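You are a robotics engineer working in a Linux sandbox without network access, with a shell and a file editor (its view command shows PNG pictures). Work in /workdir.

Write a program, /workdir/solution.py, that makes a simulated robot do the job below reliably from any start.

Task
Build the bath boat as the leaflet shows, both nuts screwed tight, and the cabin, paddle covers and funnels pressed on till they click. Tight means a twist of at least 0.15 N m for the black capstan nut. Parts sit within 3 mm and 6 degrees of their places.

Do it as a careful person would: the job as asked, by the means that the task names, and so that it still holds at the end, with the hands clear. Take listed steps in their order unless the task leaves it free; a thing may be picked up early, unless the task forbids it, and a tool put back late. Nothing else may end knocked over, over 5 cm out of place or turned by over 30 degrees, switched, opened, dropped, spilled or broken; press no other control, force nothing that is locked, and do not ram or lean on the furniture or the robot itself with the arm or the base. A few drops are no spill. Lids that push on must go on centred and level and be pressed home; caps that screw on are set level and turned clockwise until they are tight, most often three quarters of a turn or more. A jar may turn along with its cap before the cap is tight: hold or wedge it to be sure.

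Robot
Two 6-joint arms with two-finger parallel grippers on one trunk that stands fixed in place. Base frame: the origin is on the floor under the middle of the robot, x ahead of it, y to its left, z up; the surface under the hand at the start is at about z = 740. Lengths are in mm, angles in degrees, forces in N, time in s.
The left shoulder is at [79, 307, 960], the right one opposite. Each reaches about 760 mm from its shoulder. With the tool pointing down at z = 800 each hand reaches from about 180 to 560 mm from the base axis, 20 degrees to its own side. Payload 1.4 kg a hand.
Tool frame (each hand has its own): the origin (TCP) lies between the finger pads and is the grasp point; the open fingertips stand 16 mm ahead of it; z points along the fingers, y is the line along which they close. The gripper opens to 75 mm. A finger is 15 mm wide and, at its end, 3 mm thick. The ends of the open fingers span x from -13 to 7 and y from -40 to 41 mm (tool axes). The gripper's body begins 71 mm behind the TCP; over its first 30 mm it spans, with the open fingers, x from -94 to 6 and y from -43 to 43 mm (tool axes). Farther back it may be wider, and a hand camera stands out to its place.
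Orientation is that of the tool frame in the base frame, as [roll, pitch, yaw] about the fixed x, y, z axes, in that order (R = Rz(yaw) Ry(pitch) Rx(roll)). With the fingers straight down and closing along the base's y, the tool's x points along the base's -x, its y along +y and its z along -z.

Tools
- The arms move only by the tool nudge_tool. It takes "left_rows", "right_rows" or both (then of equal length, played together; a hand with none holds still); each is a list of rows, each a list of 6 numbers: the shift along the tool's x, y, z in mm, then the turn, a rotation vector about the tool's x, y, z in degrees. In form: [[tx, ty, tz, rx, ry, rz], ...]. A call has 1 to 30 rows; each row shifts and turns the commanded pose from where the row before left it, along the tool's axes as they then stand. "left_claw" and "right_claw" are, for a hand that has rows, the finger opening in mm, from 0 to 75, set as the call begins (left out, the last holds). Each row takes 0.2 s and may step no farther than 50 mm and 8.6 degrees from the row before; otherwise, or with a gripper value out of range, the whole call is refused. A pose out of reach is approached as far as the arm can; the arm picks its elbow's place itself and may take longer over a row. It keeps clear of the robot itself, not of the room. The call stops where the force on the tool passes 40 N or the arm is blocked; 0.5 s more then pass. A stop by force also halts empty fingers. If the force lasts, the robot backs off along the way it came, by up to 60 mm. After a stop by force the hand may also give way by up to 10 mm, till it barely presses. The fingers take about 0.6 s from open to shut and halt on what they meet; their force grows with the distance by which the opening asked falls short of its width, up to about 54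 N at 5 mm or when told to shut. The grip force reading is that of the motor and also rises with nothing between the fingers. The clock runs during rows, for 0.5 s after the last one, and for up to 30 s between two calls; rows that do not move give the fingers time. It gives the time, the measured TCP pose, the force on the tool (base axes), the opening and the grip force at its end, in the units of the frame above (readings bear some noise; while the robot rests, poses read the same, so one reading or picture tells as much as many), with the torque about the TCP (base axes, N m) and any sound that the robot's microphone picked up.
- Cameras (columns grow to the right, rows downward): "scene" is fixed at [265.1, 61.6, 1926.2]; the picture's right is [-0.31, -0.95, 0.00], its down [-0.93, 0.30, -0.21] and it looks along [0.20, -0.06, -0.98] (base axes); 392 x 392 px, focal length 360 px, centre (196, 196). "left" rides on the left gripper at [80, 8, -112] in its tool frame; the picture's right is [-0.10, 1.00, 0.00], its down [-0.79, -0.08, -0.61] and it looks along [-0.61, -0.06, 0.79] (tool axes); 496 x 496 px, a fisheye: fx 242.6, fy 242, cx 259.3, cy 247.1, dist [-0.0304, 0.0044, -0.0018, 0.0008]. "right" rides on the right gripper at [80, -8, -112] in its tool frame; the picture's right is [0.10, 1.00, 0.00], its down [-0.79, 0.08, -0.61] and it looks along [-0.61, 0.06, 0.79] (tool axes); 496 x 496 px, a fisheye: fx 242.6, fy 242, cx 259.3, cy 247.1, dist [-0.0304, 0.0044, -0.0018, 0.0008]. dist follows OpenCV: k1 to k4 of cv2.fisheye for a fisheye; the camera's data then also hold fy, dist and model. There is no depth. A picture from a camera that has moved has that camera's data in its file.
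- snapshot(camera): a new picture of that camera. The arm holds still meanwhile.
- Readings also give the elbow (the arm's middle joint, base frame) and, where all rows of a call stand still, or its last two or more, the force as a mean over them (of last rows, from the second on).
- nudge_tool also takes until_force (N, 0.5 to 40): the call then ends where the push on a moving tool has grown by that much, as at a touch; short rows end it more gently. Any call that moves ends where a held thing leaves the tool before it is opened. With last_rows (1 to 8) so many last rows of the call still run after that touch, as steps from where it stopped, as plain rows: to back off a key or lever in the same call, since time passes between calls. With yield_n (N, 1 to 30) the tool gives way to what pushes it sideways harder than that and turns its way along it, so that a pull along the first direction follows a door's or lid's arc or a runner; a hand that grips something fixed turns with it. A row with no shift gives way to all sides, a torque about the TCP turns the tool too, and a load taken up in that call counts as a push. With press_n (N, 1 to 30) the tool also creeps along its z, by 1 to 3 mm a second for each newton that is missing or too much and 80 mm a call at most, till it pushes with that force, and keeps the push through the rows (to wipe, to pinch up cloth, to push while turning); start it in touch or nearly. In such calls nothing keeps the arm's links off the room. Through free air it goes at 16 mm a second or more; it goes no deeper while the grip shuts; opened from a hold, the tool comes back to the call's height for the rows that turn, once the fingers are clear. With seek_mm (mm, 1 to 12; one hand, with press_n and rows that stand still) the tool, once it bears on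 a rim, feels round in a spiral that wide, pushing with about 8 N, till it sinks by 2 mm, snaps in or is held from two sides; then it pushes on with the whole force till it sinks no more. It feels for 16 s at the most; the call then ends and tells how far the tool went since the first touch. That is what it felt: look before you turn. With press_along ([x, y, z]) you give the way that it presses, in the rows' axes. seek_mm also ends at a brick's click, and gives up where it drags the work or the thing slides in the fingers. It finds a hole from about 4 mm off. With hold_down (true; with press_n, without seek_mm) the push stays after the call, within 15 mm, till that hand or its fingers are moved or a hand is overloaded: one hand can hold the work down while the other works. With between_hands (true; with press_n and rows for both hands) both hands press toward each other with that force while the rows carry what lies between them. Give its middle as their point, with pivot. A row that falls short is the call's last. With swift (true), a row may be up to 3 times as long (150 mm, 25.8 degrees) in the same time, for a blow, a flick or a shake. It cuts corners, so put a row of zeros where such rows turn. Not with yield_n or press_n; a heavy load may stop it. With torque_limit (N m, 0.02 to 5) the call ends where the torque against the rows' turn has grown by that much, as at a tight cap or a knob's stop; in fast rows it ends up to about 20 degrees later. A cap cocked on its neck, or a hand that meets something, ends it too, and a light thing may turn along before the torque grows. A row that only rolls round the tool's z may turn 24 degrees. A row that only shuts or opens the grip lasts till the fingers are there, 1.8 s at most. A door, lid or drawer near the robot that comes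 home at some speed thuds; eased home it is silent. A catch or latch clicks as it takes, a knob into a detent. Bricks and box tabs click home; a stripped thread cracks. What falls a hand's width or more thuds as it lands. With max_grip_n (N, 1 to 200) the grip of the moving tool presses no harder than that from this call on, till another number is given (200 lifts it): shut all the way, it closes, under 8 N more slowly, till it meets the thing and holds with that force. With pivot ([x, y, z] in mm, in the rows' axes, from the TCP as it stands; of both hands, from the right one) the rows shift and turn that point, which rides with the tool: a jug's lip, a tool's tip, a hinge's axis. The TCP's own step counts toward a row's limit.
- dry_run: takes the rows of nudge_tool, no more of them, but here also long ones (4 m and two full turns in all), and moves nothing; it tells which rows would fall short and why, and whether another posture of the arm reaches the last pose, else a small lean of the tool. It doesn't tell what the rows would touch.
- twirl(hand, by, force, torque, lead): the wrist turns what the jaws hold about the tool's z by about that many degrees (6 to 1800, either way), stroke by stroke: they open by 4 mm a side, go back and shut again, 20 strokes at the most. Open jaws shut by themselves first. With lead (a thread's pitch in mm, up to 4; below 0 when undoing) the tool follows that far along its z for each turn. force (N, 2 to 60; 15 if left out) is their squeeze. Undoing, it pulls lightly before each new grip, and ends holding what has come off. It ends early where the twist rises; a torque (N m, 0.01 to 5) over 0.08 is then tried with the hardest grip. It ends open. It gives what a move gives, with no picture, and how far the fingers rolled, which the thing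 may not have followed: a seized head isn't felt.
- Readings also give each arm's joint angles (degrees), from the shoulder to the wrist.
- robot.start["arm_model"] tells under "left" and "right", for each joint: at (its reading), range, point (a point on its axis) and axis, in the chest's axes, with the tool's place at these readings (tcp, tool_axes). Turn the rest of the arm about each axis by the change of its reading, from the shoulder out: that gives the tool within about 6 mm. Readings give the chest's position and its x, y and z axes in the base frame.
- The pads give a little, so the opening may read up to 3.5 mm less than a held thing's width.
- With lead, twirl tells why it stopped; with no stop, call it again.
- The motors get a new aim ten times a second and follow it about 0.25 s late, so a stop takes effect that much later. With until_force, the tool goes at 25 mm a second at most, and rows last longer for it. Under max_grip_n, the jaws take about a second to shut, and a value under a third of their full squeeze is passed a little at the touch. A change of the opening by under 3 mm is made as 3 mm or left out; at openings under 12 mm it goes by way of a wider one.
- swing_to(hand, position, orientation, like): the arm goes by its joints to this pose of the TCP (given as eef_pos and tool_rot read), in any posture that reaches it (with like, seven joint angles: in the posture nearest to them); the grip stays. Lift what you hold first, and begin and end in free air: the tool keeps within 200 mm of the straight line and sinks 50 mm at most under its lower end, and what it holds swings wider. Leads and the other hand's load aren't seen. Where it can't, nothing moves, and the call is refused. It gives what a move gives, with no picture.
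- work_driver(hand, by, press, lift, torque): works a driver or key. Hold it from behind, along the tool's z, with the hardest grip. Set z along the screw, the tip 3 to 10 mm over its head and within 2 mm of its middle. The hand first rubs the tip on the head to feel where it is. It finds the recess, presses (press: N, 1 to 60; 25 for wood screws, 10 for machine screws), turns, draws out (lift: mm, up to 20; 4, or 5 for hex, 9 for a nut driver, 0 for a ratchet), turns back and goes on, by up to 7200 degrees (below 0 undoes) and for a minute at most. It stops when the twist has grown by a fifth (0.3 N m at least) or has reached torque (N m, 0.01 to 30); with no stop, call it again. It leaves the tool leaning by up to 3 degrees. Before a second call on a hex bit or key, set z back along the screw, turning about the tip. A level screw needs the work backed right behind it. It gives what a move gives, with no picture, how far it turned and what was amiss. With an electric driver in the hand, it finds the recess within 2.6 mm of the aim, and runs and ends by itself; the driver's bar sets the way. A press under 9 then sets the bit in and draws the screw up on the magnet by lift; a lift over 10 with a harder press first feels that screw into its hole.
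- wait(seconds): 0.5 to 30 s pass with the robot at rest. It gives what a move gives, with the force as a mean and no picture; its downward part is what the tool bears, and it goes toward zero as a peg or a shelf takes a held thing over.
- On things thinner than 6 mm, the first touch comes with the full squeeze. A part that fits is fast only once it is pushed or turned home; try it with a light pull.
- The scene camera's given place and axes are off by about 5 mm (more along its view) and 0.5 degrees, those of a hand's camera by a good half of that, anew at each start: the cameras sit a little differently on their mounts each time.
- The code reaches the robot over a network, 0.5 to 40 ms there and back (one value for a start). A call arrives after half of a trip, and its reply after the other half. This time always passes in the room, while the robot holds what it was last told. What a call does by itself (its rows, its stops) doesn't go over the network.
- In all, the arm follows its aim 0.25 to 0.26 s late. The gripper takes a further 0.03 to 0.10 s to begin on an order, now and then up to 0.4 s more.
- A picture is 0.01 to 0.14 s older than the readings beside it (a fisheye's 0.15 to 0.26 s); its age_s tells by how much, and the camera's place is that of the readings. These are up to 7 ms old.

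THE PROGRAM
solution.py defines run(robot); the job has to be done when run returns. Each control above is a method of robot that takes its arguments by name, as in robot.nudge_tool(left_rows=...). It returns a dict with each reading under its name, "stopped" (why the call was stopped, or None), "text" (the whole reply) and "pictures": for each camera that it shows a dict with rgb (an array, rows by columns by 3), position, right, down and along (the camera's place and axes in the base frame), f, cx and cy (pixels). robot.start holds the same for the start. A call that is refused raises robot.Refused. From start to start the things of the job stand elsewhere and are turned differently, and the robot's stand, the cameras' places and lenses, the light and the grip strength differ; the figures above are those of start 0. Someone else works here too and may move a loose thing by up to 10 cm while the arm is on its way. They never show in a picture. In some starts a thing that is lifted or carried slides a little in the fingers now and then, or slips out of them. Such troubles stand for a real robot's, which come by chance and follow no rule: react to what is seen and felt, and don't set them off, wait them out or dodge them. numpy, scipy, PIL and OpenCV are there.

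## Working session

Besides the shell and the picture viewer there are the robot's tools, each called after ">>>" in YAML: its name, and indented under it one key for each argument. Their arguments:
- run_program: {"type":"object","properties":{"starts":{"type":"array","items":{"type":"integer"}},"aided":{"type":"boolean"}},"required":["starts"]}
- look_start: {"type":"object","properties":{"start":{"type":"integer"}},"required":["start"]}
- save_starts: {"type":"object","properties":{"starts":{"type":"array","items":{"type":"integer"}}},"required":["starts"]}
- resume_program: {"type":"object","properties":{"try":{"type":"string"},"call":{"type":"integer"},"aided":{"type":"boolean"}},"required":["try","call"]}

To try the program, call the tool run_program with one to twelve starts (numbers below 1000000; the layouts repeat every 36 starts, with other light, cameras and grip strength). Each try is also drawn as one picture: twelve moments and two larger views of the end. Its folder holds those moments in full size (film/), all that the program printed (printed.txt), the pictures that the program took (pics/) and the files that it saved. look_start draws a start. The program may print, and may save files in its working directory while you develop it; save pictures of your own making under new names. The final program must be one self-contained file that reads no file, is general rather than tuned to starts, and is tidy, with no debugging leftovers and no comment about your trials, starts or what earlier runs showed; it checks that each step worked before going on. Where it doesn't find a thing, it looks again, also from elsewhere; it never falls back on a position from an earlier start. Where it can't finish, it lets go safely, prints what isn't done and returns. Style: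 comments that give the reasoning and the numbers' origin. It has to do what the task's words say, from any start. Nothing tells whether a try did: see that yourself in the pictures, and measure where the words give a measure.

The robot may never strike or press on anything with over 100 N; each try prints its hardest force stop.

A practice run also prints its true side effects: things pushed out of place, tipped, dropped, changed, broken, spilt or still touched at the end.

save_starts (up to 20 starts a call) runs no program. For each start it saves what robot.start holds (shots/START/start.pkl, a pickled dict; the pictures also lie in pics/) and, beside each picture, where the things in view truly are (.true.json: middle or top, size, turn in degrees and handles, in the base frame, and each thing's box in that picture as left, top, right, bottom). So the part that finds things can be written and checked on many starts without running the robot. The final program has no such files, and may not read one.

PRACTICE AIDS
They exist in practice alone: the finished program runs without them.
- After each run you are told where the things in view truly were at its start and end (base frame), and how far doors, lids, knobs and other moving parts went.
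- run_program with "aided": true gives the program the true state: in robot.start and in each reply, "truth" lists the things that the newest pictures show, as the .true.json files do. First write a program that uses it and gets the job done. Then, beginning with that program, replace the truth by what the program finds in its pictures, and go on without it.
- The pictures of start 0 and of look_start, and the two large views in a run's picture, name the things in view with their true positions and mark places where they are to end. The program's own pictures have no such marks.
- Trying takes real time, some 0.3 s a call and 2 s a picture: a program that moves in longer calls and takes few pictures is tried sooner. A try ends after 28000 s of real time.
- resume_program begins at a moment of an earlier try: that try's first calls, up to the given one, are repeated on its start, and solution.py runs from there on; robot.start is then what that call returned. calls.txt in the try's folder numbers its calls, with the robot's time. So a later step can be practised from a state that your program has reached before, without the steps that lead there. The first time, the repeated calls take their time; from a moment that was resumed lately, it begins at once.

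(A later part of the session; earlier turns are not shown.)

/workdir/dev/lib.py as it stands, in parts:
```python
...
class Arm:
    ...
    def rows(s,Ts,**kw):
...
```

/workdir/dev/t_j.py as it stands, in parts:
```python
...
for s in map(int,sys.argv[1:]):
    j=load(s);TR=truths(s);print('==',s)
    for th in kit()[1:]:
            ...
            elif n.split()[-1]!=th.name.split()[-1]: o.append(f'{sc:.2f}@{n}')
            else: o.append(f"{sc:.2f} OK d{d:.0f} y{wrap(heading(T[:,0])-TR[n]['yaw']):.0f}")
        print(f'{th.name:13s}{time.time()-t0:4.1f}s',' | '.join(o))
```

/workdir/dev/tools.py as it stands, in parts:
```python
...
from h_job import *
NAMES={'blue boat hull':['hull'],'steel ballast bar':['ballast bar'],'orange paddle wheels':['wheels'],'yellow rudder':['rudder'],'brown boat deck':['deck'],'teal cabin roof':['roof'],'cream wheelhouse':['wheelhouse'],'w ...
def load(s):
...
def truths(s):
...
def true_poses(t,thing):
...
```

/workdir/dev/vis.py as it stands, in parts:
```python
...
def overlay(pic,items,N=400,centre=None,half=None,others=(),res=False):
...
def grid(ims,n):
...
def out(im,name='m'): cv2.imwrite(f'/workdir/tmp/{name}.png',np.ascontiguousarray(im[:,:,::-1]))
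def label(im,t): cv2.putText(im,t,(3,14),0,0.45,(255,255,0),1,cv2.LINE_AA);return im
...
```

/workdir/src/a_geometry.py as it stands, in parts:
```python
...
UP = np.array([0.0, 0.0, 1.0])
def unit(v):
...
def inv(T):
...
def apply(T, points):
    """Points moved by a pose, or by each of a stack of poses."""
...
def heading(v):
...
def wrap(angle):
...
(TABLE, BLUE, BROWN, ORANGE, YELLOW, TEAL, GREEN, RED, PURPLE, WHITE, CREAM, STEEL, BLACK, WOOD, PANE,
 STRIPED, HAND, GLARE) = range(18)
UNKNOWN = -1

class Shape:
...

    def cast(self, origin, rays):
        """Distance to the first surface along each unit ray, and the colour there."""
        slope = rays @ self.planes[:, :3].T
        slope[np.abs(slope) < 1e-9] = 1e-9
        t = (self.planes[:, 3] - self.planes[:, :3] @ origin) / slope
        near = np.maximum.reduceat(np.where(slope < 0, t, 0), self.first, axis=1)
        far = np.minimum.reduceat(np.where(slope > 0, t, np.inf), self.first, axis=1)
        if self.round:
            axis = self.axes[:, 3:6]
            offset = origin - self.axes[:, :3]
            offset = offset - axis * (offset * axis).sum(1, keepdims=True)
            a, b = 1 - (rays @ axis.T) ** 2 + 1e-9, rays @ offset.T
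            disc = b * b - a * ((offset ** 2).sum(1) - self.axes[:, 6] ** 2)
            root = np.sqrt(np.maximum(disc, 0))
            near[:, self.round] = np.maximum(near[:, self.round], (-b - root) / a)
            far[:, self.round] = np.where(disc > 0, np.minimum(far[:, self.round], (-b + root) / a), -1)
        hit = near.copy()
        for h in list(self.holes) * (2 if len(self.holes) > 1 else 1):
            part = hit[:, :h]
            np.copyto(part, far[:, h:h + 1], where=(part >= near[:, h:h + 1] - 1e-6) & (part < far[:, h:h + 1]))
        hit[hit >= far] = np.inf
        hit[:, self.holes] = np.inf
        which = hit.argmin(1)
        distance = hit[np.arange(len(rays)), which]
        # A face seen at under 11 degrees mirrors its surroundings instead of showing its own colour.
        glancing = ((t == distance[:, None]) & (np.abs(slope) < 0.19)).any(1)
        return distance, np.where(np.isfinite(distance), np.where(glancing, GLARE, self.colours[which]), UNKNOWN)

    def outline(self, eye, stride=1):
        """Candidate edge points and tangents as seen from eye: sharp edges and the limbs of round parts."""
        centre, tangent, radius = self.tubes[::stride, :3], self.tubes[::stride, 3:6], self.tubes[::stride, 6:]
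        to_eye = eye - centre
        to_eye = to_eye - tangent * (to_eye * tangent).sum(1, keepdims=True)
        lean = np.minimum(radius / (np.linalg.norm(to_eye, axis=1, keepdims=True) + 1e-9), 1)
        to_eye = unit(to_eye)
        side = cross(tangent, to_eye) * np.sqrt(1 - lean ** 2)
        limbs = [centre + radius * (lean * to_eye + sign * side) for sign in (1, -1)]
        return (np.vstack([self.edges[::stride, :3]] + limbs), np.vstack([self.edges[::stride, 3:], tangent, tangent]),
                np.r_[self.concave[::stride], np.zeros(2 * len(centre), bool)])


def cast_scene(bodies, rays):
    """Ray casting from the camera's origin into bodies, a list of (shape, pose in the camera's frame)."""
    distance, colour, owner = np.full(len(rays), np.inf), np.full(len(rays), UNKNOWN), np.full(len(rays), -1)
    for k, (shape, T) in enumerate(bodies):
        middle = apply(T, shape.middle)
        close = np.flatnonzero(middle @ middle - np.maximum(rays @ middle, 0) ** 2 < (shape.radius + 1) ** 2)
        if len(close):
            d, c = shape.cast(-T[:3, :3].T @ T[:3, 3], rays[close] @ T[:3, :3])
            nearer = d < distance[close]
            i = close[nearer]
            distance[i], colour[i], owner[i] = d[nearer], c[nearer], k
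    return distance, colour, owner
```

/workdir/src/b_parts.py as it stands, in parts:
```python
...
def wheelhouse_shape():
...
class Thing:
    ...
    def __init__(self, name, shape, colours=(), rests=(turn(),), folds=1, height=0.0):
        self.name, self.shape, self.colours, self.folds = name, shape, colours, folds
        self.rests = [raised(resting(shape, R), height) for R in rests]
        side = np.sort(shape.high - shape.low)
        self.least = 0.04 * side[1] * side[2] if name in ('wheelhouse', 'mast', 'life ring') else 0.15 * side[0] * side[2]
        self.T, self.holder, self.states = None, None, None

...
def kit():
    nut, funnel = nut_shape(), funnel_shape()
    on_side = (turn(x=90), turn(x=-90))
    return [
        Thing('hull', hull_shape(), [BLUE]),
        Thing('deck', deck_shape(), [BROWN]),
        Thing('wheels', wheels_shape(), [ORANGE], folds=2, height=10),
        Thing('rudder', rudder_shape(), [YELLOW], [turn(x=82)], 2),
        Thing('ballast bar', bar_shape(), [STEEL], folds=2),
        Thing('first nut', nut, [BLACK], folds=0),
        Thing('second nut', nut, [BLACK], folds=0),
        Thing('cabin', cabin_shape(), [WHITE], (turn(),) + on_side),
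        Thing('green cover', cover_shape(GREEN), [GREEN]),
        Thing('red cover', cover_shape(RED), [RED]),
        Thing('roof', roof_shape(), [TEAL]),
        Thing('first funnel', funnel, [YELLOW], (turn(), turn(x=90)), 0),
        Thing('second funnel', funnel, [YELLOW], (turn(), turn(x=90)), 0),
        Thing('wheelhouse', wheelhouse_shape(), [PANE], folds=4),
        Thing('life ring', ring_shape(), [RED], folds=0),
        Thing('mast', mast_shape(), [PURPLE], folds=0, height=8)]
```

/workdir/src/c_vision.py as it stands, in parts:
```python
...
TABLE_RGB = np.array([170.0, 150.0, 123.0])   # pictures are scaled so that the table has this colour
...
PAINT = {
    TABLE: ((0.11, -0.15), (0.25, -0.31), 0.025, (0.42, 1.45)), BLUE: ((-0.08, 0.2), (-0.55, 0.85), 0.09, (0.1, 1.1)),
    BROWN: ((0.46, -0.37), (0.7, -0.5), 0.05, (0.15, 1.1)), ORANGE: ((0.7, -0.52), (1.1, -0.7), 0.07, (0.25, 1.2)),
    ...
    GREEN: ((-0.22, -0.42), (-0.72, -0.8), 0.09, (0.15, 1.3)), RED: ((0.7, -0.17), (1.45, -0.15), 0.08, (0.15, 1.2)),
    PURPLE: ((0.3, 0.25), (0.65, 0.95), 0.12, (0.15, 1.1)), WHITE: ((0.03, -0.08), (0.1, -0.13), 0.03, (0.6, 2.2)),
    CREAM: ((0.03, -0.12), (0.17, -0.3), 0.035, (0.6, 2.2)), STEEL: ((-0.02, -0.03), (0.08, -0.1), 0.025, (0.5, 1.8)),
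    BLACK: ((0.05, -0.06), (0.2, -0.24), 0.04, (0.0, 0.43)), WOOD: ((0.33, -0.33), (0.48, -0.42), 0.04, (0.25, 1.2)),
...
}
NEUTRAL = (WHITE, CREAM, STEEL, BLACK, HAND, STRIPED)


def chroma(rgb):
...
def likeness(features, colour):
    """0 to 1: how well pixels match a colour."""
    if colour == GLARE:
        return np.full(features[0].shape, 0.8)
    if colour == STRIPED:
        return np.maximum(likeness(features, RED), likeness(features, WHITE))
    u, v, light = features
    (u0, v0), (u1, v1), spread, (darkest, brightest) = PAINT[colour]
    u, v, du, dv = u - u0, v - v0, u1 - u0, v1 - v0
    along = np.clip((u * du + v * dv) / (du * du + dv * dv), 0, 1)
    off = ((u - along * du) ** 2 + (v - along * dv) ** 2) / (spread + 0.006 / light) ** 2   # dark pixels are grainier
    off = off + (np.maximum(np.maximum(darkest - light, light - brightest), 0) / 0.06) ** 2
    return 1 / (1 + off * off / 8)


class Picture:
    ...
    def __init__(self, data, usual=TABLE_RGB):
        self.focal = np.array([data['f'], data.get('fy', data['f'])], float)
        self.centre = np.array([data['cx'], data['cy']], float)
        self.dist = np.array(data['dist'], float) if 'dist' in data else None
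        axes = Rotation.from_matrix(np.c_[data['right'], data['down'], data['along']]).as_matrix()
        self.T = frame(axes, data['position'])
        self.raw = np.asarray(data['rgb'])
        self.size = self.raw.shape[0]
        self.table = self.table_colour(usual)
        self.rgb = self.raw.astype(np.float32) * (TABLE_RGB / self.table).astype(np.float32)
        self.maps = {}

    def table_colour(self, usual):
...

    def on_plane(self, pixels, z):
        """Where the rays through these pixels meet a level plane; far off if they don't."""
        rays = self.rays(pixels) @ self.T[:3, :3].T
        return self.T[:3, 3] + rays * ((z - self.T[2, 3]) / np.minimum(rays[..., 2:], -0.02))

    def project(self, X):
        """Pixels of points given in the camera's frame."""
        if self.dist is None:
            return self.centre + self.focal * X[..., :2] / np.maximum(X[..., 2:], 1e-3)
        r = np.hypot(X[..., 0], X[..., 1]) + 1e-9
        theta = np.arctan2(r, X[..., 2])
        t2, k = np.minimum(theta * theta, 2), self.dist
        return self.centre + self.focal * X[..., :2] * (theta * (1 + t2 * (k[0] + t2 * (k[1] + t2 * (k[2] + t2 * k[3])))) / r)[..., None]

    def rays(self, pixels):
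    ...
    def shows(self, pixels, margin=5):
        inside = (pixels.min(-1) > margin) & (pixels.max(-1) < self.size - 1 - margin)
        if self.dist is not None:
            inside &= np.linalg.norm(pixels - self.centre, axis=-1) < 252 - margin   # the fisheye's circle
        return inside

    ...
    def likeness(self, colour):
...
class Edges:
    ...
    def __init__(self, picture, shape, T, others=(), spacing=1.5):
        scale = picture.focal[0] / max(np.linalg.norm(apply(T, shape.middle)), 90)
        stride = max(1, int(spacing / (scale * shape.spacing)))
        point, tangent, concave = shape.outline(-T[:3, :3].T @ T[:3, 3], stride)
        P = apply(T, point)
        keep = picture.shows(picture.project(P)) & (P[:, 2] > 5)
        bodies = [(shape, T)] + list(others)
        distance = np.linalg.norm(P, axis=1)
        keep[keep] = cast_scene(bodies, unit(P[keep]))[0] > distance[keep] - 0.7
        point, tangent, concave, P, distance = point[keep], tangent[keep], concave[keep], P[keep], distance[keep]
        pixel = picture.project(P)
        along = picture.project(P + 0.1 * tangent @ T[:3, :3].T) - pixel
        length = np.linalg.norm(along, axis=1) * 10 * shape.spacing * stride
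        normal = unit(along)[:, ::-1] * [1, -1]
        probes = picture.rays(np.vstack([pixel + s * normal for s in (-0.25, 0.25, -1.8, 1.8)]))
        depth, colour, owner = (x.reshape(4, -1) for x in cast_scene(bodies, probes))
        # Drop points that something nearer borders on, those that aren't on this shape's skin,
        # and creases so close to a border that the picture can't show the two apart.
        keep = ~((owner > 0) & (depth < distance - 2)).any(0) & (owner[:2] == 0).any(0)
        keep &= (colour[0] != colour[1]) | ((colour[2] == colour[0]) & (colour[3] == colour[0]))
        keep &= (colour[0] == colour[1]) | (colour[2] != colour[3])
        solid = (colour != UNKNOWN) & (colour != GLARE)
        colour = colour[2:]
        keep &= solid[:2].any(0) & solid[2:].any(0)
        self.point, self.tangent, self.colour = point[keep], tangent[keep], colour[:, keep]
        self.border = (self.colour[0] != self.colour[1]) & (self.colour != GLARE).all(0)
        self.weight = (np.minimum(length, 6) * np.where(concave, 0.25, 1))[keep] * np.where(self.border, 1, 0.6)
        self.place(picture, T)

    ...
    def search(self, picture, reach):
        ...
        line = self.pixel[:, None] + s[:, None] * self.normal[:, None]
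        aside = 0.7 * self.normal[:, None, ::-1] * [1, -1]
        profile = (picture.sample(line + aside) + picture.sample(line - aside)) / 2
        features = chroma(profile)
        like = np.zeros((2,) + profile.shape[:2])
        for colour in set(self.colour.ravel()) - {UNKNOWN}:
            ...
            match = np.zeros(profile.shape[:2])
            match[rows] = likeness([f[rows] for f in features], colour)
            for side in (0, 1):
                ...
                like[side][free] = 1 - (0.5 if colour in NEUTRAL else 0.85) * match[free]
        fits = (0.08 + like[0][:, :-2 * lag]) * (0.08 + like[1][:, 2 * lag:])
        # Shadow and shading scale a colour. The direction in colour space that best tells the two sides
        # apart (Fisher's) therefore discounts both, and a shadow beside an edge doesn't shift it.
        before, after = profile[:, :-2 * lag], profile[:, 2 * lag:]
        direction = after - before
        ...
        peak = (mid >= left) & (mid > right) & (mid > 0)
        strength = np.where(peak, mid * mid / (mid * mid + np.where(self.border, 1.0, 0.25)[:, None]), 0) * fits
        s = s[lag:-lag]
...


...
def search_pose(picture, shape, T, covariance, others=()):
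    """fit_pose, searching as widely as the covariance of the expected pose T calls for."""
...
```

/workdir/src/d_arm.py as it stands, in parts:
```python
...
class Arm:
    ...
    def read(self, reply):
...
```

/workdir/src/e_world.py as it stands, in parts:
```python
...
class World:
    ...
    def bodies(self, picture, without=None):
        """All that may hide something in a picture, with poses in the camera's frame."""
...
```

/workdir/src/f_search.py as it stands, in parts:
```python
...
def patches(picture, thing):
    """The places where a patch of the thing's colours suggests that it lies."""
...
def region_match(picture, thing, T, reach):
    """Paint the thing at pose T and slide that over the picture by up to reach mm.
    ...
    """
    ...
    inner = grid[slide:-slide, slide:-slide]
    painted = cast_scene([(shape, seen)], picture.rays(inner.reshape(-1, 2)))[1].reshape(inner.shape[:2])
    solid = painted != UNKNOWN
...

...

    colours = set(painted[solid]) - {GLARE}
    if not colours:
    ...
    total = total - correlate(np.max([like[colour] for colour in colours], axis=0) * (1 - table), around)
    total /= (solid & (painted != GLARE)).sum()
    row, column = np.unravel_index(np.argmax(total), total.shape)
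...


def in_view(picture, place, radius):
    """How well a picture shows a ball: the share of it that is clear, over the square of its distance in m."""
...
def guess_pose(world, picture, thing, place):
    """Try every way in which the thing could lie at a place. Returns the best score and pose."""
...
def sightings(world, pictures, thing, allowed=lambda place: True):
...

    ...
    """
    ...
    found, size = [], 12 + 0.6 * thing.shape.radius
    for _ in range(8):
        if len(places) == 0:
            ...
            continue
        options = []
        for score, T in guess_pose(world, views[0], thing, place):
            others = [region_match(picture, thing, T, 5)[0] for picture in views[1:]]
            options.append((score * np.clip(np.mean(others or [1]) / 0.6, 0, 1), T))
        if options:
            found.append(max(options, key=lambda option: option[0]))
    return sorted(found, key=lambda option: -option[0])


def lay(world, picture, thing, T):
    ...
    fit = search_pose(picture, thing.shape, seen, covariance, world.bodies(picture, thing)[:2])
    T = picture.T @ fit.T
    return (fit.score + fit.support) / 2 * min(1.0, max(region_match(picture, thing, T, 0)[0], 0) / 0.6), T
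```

```bash
cd /workdir/dev; export OMP_NUM_THREADS=1 OPENBLAS_NUM_THREADS=1; cat > t_k.py <<'EOF'
from tools import *
K={t.name:t for t in kit()};rows={}
for s in(1,8,11,16):
    j=load(s);TR=truths(s)
    for n in('wheelhouse','cabin','ballast bar','mast'):
        c=np.array(TR[n]['centre']);q=[in_view(p,c,20) for p in j.pictures]
        for i in np.argsort(q)[::-1][:2]:
            p=j.pictures[i];X=apply(inv(p.T),c);px=p.project(X);half=(K[n].shape.radius+18)*242/np.linalg.norm(X);N=190;k=N/2/half
            M=np.array([[k,0,N/2-k*px[0]],[0,k,N/2-k*px[1]]]);rows.setdefault(n,[]).append(label(cv2.warpAffine(np.clip(p.rgb*.95,0,255).astype(np.uint8),M,(N,N),flags=cv2.INTER_CUBIC),f'{s} {np.linalg.norm(X):.0f}'))
            if n=='wheelhouse': a=np.array(chroma(p.rgb[int(px[1])-7:int(px[1])+8,int(px[0])-7:int(px[0])+8].reshape(-1,3)));print(s,a[:,a[2].argsort()[[3,100,190]]].T.ravel())
out(grid(sum(rows.values(),[]),8))
EOF
python3 t_k.py
```

```text
1 [-0.1  -0.03  0.27  0.13 -0.23  0.9   0.12 -0.2   1.34]
1 [-0.06  0.    0.32  0.15 -0.19  0.77  0.11 -0.2   1.4 ]
8 [ 0.19 -0.27  0.41  0.08 -0.21  1.22  0.07 -0.18  1.23]
8 [ 0.18 -0.32  0.26  0.13 -0.22  1.16  0.12 -0.22  1.2 ]
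11 [ 0.22 -0.31  0.16  0.15 -0.24  0.6   0.14 -0.25  0.8 ]
11 [-0.08  0.03  0.23  0.17 -0.25  0.89  0.11 -0.21  1.2 ]
16 [ 0.15 -0.26  0.89  0.15 -0.26  0.9   0.14 -0.27  0.91]
16 [ 0.12 -0.2   0.84  0.05 -0.17  1.4   0.04 -0.18  1.41]
```

View /workdir/tmp/m.png

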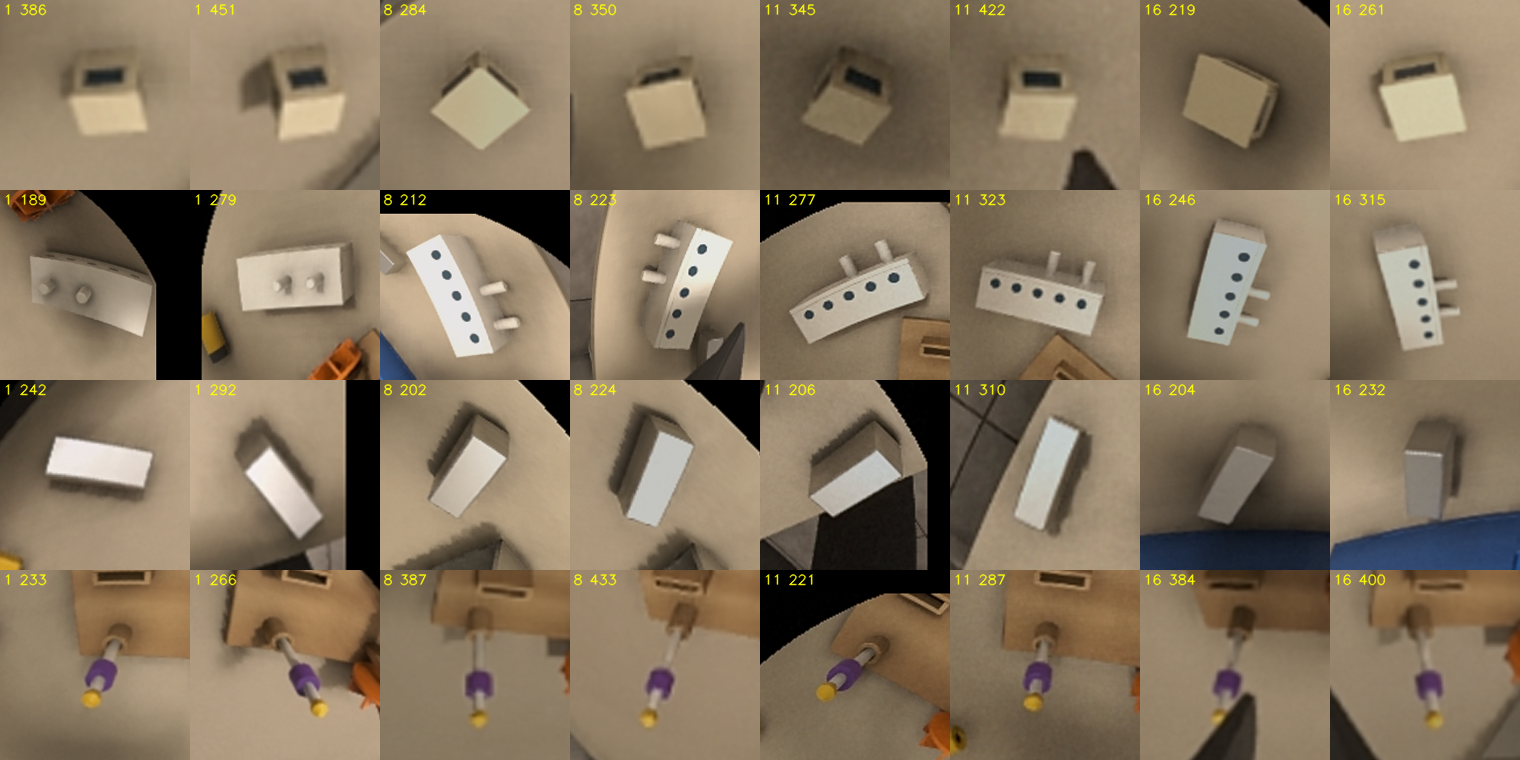

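```bash
cd /workdir && python3 - <<'EOF'
s=open('src/a_geometry.py').read()
s=s.replace(" STRIPED, HAND, GLARE) = range(18)\n"," STRIPED, HAND, GLARE, SHADED) = range(19)\nPALE = (WHITE, CREAM, STEEL)\n")
s=s.replace("def cast(self, origin, rays):","def cast(self, origin, rays, up):")
a=s.index("        # A face seen at under 11");b=s.index("    def outline")
s=s[:a]+'''        # Pale paint shows only where it faces up; elsewhere it takes its colour from the table.
        # Any face seen at under 11 degrees mirrors its surroundings instead of showing its own colour.
        face, colour = t == distance[:, None], self.colours[which]
        lit = (face & (np.sign(slope) * (self.planes[:, :3] @ up) < -0.5)).any(1)
        colour = np.where(np.isin(colour, PALE) & ~lit, SHADED, colour)
        colour = np.where((face & (np.abs(slope) < 0.19)).any(1), GLARE, colour)
        return distance, np.where(np.isfinite(distance), colour, UNKNOWN)

'''+s[b:]
s=s.replace("def cast_scene(bodies, rays):","def cast_scene(bodies, rays, up=UP):").replace("rays[close] @ T[:3, :3])","rays[close] @ T[:3, :3], up @ T[:3, :3])")
open('src/a_geometry.py','w').write(s)

s=open('src/c_vision.py').read()
s=s.replace("0.025, (0.42, 1.45))","0.025, (0.45, 1.08))").replace("0.03, (0.6, 2.2))","0.035, (1.12, 4))").replace("0.035, (0.6, 2.2))","0.035, (1.2, 4))").replace("0.025, (0.5, 1.8))","0.025, (0.85, 4))")
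s=s.replace("}\nNEUTRAL = (WHITE, CREAM, STEEL, BLACK, HAND, STRIPED)\n","""    SHADED: ((0.02, -0.06), (0.25, -0.31), 0.04, (0.35, 4)),
}
NEUTRAL = PALE + (BLACK, HAND, STRIPED, SHADED)
TONE = np.zeros(SHADED + 2)   # 1: brighter than whatever borders on it, -1: darker
TONE[list(PALE)], TONE[[BLACK, HAND, PANE]] = 1, -1
""")
s=s.replace('''(TABLE_RGB / self.table).astype(np.float32)
''','''(TABLE_RGB / self.table).astype(np.float32)
        self.rgb /= self.lighting()[..., None]
''')
s=s.replace('''    def on_plane(self''','''    def lighting(self):
        """How bright the table is round each pixel: this takes out the arm's soft shadow."""
        u, v, light = chroma(cv2.resize(self.rgb, None, fx=0.25, fy=0.25, interpolation=cv2.INTER_AREA))
        weight, local = likeness((u, v, np.minimum(light + 0.05, 1)), TABLE), 1.5
        for _ in range(3):
            w = (weight * (light < 1.12 * local)).astype(np.float32)
            local = (cv2.GaussianBlur(w * light, (0, 0), 6) + 0.02) / (cv2.GaussianBlur(w, (0, 0), 6) + 0.02)
        return cv2.resize(local.astype(np.float32), (self.size, self.size))

    def on_plane(self''')
s=s.replace("cast_scene(bodies, probes))","cast_scene(bodies, probes, picture.T[2, :3]))")
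s=s.replace("match[rows] = likeness([f[rows] for f in features], colour)","match[rows] = likeness([f[rows] for f in features], SHADED if colour in PALE else colour)")
s=s.replace('''like[1][:, 2 * lag:])
''','''like[1][:, 2 * lag:])
        tone = (TONE[self.colour[1]] - TONE[self.colour[0]])[:, None]
        fits *= np.where(tone * (features[2][:, 2 * lag:] - features[2][:, :-2 * lag]) < 0, 0.2, 1)
''')
s=s.replace('''        self.weight = (np.minimum''','''        # A shaded pale face against the table hardly shows, and its own shadow is easily taken for it.
        self.border &= ~((self.colour == SHADED).any(0) & (self.colour == UNKNOWN).any(0))
        self.weight = (np.minimum''')
s=s.replace("return np.maximum(likeness(features, RED), likeness(features, WHITE))","return np.maximum(likeness(features, RED), likeness((*features[:2], features[2] + 0.5), WHITE))")
s=s.replace("        if self.dist is None:\n            return self.centre + self.focal * X[..., :2] / np.maximum(X[..., 2:], 1e-3)\n","")
s=s.replace("        if self.dist is None:\n            return unit(np.concatenate([xy, np.ones_like(xy[..., :1])], -1))\n","")
s=s.replace("np.array(data['dist'], float) if 'dist' in data else None","np.array(data['dist'], float)").replace("data.get('fy', data['f'])","data['fy']")
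s=s.replace('''        if self.dist is not None:
            inside &= np.linalg.norm(pixels - self.centre, axis=-1) < 252 - margin   # the fisheye's circle
        return inside''','''        return inside & (np.linalg.norm(pixels - self.centre, axis=-1) < 252 - margin)   # the fisheye's circle''')
open('src/c_vision.py','w').write(s)
s=open('src/f_search.py').read()
s=s.replace("picture.rays(inner.reshape(-1, 2)))[1]","picture.rays(inner.reshape(-1, 2)), picture.T[2, :3])[1]")
s=s.replace("set(painted[solid]) - {GLARE}","set(painted[solid]) - {GLARE, SHADED}").replace("(solid & (painted != GLARE)).sum()","np.isin(painted, list(colours)).sum()")
open('src/f_search.py','w').write(s)
s=open('src/b_parts.py').read()
s=s.replace("wheelhouse_shape(), [PANE]","wheelhouse_shape(), [CREAM]").replace("0.04 * side[1] * side[2] if name in ('wheelhouse', 'mast', 'life ring')","0.04 * side[1] * side[2] if name in ('mast', 'life ring')")
open('src/b_parts.py','w').write(s)
s=open('dev/tools.py').read()
s=s.replace("astype(np.float32)\n","astype(np.float32);p.rgb/=p.lighting()[...,None]\n")
open('dev/tools.py','w').write(s)
s=open('dev/t_j.py').read()
s=s.replace("print(f'{th.name:13s}{time.time()-t0:4.1f}s',' | '.join(o))","print(f'{th.name[-8:]}',' | '.join(o),end=' ## ')").replace("print('==',s)","print('\\n==',s)").replace("S[:4]:","[x for x in S[:4] if x[0]>0.08]:").replace(" OK d{d:.0f} y{wrap(heading(T[:,0])-TR[n]['yaw']):.0f}","OK")
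open('dev/t_j.py','w').write(s)
EOF
cd dev; export OMP_NUM_THREADS=1 OPENBLAS_NUM_THREADS=1; python3 t_f.py | grep array;python3 t_j.py 1 8 > /tmp/a.txt & python3 t_j.py 11 16 > /tmp/b.txt; wait; cat /tmp/a.txt /tmp/b.txt
```

```text
1 [-6.64  4.18 -0.  ] -0.014117713244317542 [array([ 1.83, -1.28,  0.27, -0.47, -1.  ,  0.  ]), array([-2.24,  0.47, -0.56,  0.31, -1.04,  0.  ])] 16.17546010017395
8 [4.17 3.77 0.02] -0.26870714278416585 [array([-4.17,  1.33, -0.51,  0.41, -0.88,  0.  ]), array([ 2.32, -0.58, -1.44,  0.24, -1.36,  0.  ])] 11.415914058685303
11 [ 2.78 -2.04  0.01] 0.04961283241922132 [array([-0.75, -0.21, -1.09, -0.21, -0.95,  0.  ]), array([-0.67,  0.31, -0.  , -0.02, -1.21,  0.  ])] 10.107297897338867
16 [-1.54  1.48  0.01] 0.7642620053172635 [array([ 2.47, -4.7 ,  0.7 , -0.26, -0.82,  0.  ]), array([-2.79,  4.84, -1.22,  0.02, -0.74,  0.  ])] 13.707080841064453

== 1
deck 0.81OK ## wheels 0.56OK | 0.56OK ## rudder 0.71OK | 0.37@first funnel | 0.27@second funnel ## last bar 0.32OK | 0.31@(352,-167) ## irst nut 0.82OK | 0.53OK ## cabin 0.54OK ## en cover 0.76OK ## ed cover 0.83OK ## roof 0.88OK ## t funnel 0.65OK | 0.52OK | 0.19@rudder ## eelhouse 0.45OK ## ife ring 0.64OK | 0.13@red cover ## mast 0.71OK ## 
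== 8
deck 0.82OK ## wheels 0.54OK ## rudder 0.74OK | 0.36@second funnel ## last bar 0.43OK | 0.24@(427,-10) ## irst nut 0.54OK | 0.12OK ## cabin  ## en cover 0.82OK ## ed cover 0.87OK ## roof 0.81OK ## t funnel 0.47OK | 0.28@rudder | 0.12OK ## eelhouse 0.19OK ## ife ring 0.55OK | 0.11@red cover | 0.11@red cover ## mast 0.64OK ## 
== 11
deck 0.81OK ## wheels 0.54OK ## rudder 0.76OK | 0.40@second funnel | 0.18@first funnel ## last bar 0.30OK | 0.09@(313,-452) ## irst nut 0.78OK | 0.69OK ## cabin 0.71OK ## en cover 0.81OK ## ed cover 0.85OK ## roof 0.84OK ## t funnel 0.64OK | 0.51OK | 0.27@rudder ## eelhouse 0.48OK | 0.08@cabin ## ife ring 0.55OK | 0.21@red cover ## mast 0.65OK ## 
== 16
deck 0.78OK | 0.78OK ## wheels 0.57OK | 0.56OK ## rudder 0.60OK | 0.32@second funnel | 0.17@first funnel ## last bar 0.61OK ## irst nut 0.63OK | 0.11OK ## cabin 0.26OK | 0.12@(725,81) ## en cover 0.82OK ## ed cover 0.75OK ## roof 0.81OK ## t funnel 0.53OK | 0.39OK | 0.26@rudder ## eelhouse 0.30OK ## ife ring 0.56OK | 0.12@red cover ## mast 0.61OK ## 
```

```bash
cd /workdir/dev; export OMP_NUM_THREADS=1 OPENBLAS_NUM_THREADS=1; cat > t_m.py <<'EOF'
from tools import *
K={t.name:t for t in kit()};ims=[]
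for s,n in((8,'cabin'),(8,'second nut'),(8,'first nut'),(16,'first nut'),(16,'second nut'),(8,'first funnel'),(8,'second funnel'),(8,'wheelhouse'),(16,'cabin'),(1,'ballast bar'),(11,'ballast bar'),(16,'wheelhouse')):
    j=load(s);TR=truths(s);th=K[n];c=np.array(TR[n]['centre'])
    q=np.array([in_view(p,c,0.8*th.shape.radius) for p in j.pictures]);V=[j.pictures[i] for i in np.argsort(-q)[:4] if q[i]>=.25*q.max()]
    npl=sum(np.linalg.norm(x-c)<12+.6*th.shape.radius for p in j.pictures for x in patches(p,th))
    G=guess_pose(j.world,V[0],th,c)
    if not G: print(s,n,'no guess',npl);T=true_poses(TR[n],th)[0]
    else: sc,T=max(G,key=lambda g:g[0])
    f=search_pose(V[0],th.shape,inv(V[0].T)@T,np.eye(6)*.3,j.world.bodies(V[0])[:2])
    print(s,n,npl,round(sc,2),round(f.score,2),round(f.support,2),np.array([region_match(p,th,T,5)[0] for p in V]),apply(T,th.shape.middle)-c)
    for p in V[:2]:
        im=overlay(p,[(th.shape,inv(p.T)@T)],200);ims.append(label(im,f'{s}{n}'))
out(grid(ims,8))
EOF
python3 t_m.py
```

```text
8 cabin 11 0.64 0.73 0.64 [0.83 0.64 0.52 0.39] [ 5.73  2.54 -2.64]
8 second nut 23 0.77 0.81 0.79 [0.58 0.36 0.25 0.66] [1.02 3.67 0.54]
8 first nut 17 0.12 0.29 0.29 [0.31 0.67 0.63 0.65] [12.65  8.91  0.32]
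16 first nut 14 0.2 0.64 0.63 [ 0.21 -0.05  0.71  0.55] [-1.42  1.62 -0.66]
16 second nut 19 0.77 0.81 0.75 [0.67 0.65 0.64 0.19] [-1.14  0.83 -1.16]
8 first funnel 11 0.13 0.22 0.24 [0.4  0.43 0.65 0.55] [6.27 0.07 1.3 ]
8 second funnel 10 0.49 0.54 0.55 [0.75 0.73 0.73 0.71] [ 3.76  7.42 -1.34]
8 wheelhouse 5 0.19 0.19 0.25 [0.77 0.78 0.7  0.7 ] [ 2.98  3.32 -0.36]
16 cabin 6 0.26 0.47 0.42 [0.37 0.84 0.73 0.91] [ 0.27  1.85 -1.16]
1 ballast bar 14 0.33 0.35 0.38 [0.77 0.83 0.41 0.83] [-4.94  4.07 -4.55]
11 ballast bar 6 0.63 0.7 0.71 [0.94 0.9  0.82 0.91] [-0.45  2.85 -4.63]
16 wheelhouse 12 0.35 0.39 0.36 [0.88 0.82 0.43 0.69] [-1.59  2.64 -0.68]
```

View /workdir/tmp/m.png

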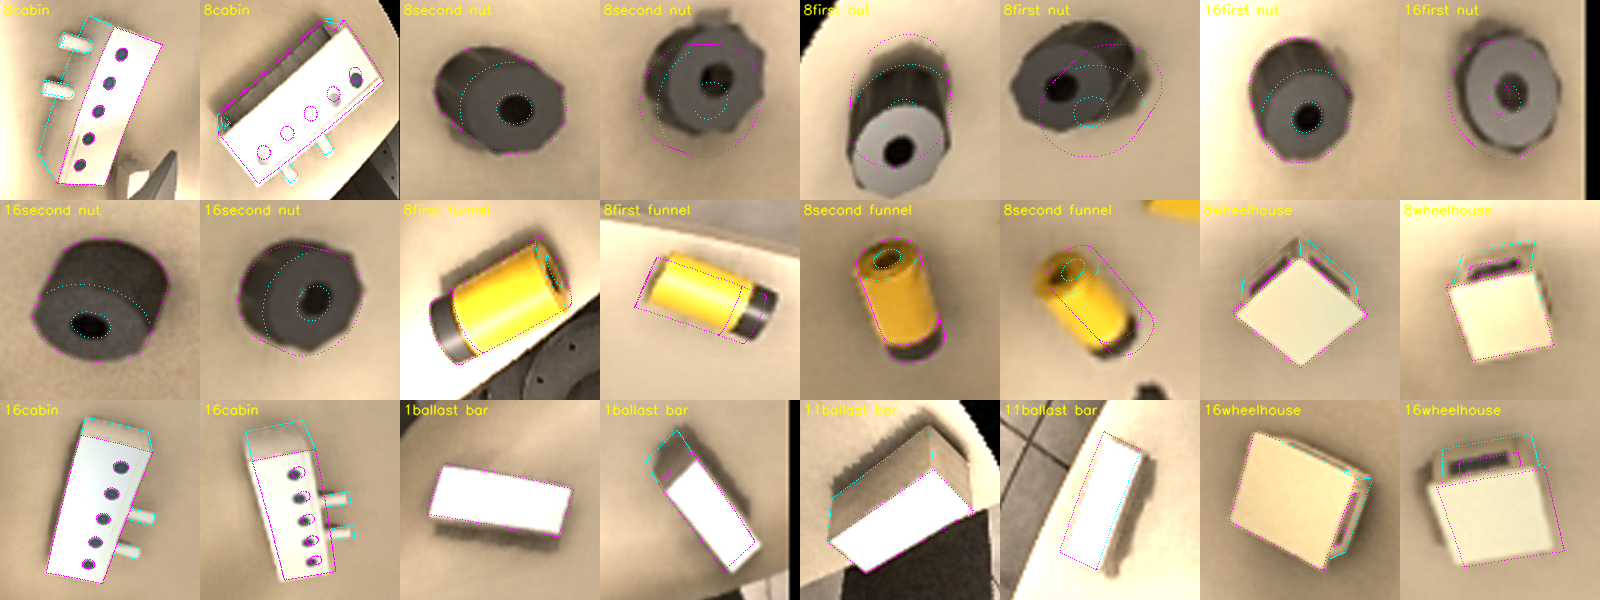

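```bash
cd /workdir && python3 - <<'EOF'
s=open('src/c_vision.py').read()
s=s.replace('''        weight, local = likeness((u, v, np.minimum(light + 0.05, 1)), TABLE), 1.5
        for _ in range(3):
            w = (weight * (light < 1.12 * local)).astype(np.float32)
''','''        weight, local = likeness((u, v, np.minimum(light, 1)), TABLE), 1.0
        for above in (1.5, 1.15, 1.12, 1.12):
            w = (weight * (light < above * local) * (light > 0.72 * local)).astype(np.float32)
''')
s=s.replace('''    u, v, light = features
    (u0''','''    u, v, light = features
    if colour == BLACK:   # it may gleam, and is a plain grey then
        light = np.where(u - v < 0.2, np.minimum(light, np.maximum(0.3, light - 0.55)), light)
    (u0''')
s=s.replace("np.where(self.border, 1.0, 0.25)[:, None]","np.where(self.hued, 1.0, 0.2)[:, None]")
s=s.replace('''        self.weight = (np.minimum''','''        self.hued = self.border & ~np.isin(self.colour, NEUTRAL + (UNKNOWN, PANE)).all(0)
        self.weight = (np.minimum''')
open('src/c_vision.py','w').write(s)
s=open('src/f_search.py').read()
s=s.replace("region_match(picture, thing, T, 5)","region_match(picture, thing, T, 10)").replace("for _ in range(8):","for _ in range(12):")
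s=s.replace('''        options = []
        for score, T in guess_pose(world, views[0], thing, place):
            others = [region_match(picture, thing, T, 10)[0] for picture in views[1:]]
            options.append((score * np.clip(np.mean(others or [1]) / 0.6, 0, 1), T))
''','''        options = []
        for view in views[:2]:
            for score, T in guess_pose(world, view, thing, place):
                regions = [region_match(picture, thing, T, 10)[0] for picture in views]
                options.append((score * np.clip(np.mean(regions) / 0.65, 0, 1), T))
            if max([score for score, T in options], default=0) > 0.55 or not options:
                break
''')
s=s.replace('''    T = picture.T @ fit.T
    return (fit.score + fit.support) / 2 * min(1.0, max(region_match(picture, thing, T, 0)[0], 0) / 0.6), T''','''    return (fit.score + fit.support) / 2, picture.T @ fit.T''')
open('src/f_search.py','w').write(s)
EOF
cd dev; export OMP_NUM_THREADS=1 OPENBLAS_NUM_THREADS=1; sed -i 's/x\[0\]>0.08/x[0]>0.15/' t_j.py; python3 t_j.py 1 8 > /tmp/a.txt & python3 t_j.py 11 16 > /tmp/b.txt; wait; cat /tmp/a.txt /tmp/b.txt
```

```text
== 1
deck 0.81OK ## wheels 0.58OK | 0.56OK ## rudder 0.77OK | 0.37@first funnel | 0.30@second funnel ## last bar 0.48OK | 0.36@(352,-167) | 0.26@(156,-2) | 0.21@(582,274) ## irst nut 0.83OK | 0.68OK ## cabin 0.57OK | 0.20@(588,61) | 0.19@(596,306) ## en cover 0.76OK ## ed cover 0.83OK ## roof 0.88OK ## t funnel 0.64OK | 0.58OK | 0.19@rudder ## eelhouse 0.55OK | 0.16@(335,-162) | 0.15@(336,-165) ## ife ring 0.61OK | 0.20@red cover | 0.16@(732,16) | 0.15@(712,46) ## mast 0.71OK ## 
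== 8
deck 0.82OK ## wheels 0.56OK ## rudder 0.74OK | 0.38@second funnel | 0.24@first funnel ## last bar 0.45OK | 0.44@(432,-18) ## irst nut 0.81OK | 0.59OK ## cabin 0.56OK ## en cover 0.82OK ## ed cover 0.87OK ## roof 0.81OK ## t funnel 0.61OK | 0.50OK | 0.27@rudder ## eelhouse 0.32OK ## ife ring 0.68OK | 0.18@red cover ## mast 0.65OK ## 
== 11
deck 0.81OK ## wheels 0.55OK ## rudder 0.74OK | 0.38@second funnel | 0.24@first funnel ## last bar 0.34OK | 0.26@(336,-455) ## irst nut 0.78OK | 0.69OK ## cabin 0.71OK | 0.17@(686,-292) ## en cover 0.81OK ## ed cover 0.85OK ## roof 0.83OK ## t funnel 0.68OK | 0.55OK | 0.28@rudder ## eelhouse 0.51OK | 0.15@(321,-457) | 0.15@cabin ## ife ring 0.58OK | 0.28@red cover ## mast 0.68OK ## 
== 16
deck 0.83OK | 0.79OK ## wheels 0.60OK | 0.56OK ## rudder 0.59OK | 0.29@second funnel | 0.19@first funnel ## last bar 0.63OK ## irst nut 0.80OK | 0.80OK ## cabin 0.64OK ## en cover 0.82OK ## ed cover 0.75OK ## roof 0.80OK ## t funnel 0.82OK | 0.57OK | 0.25@rudder ## eelhouse 0.38OK ## ife ring 0.57OK | 0.18@red cover ## mast 0.59OK ## 
```

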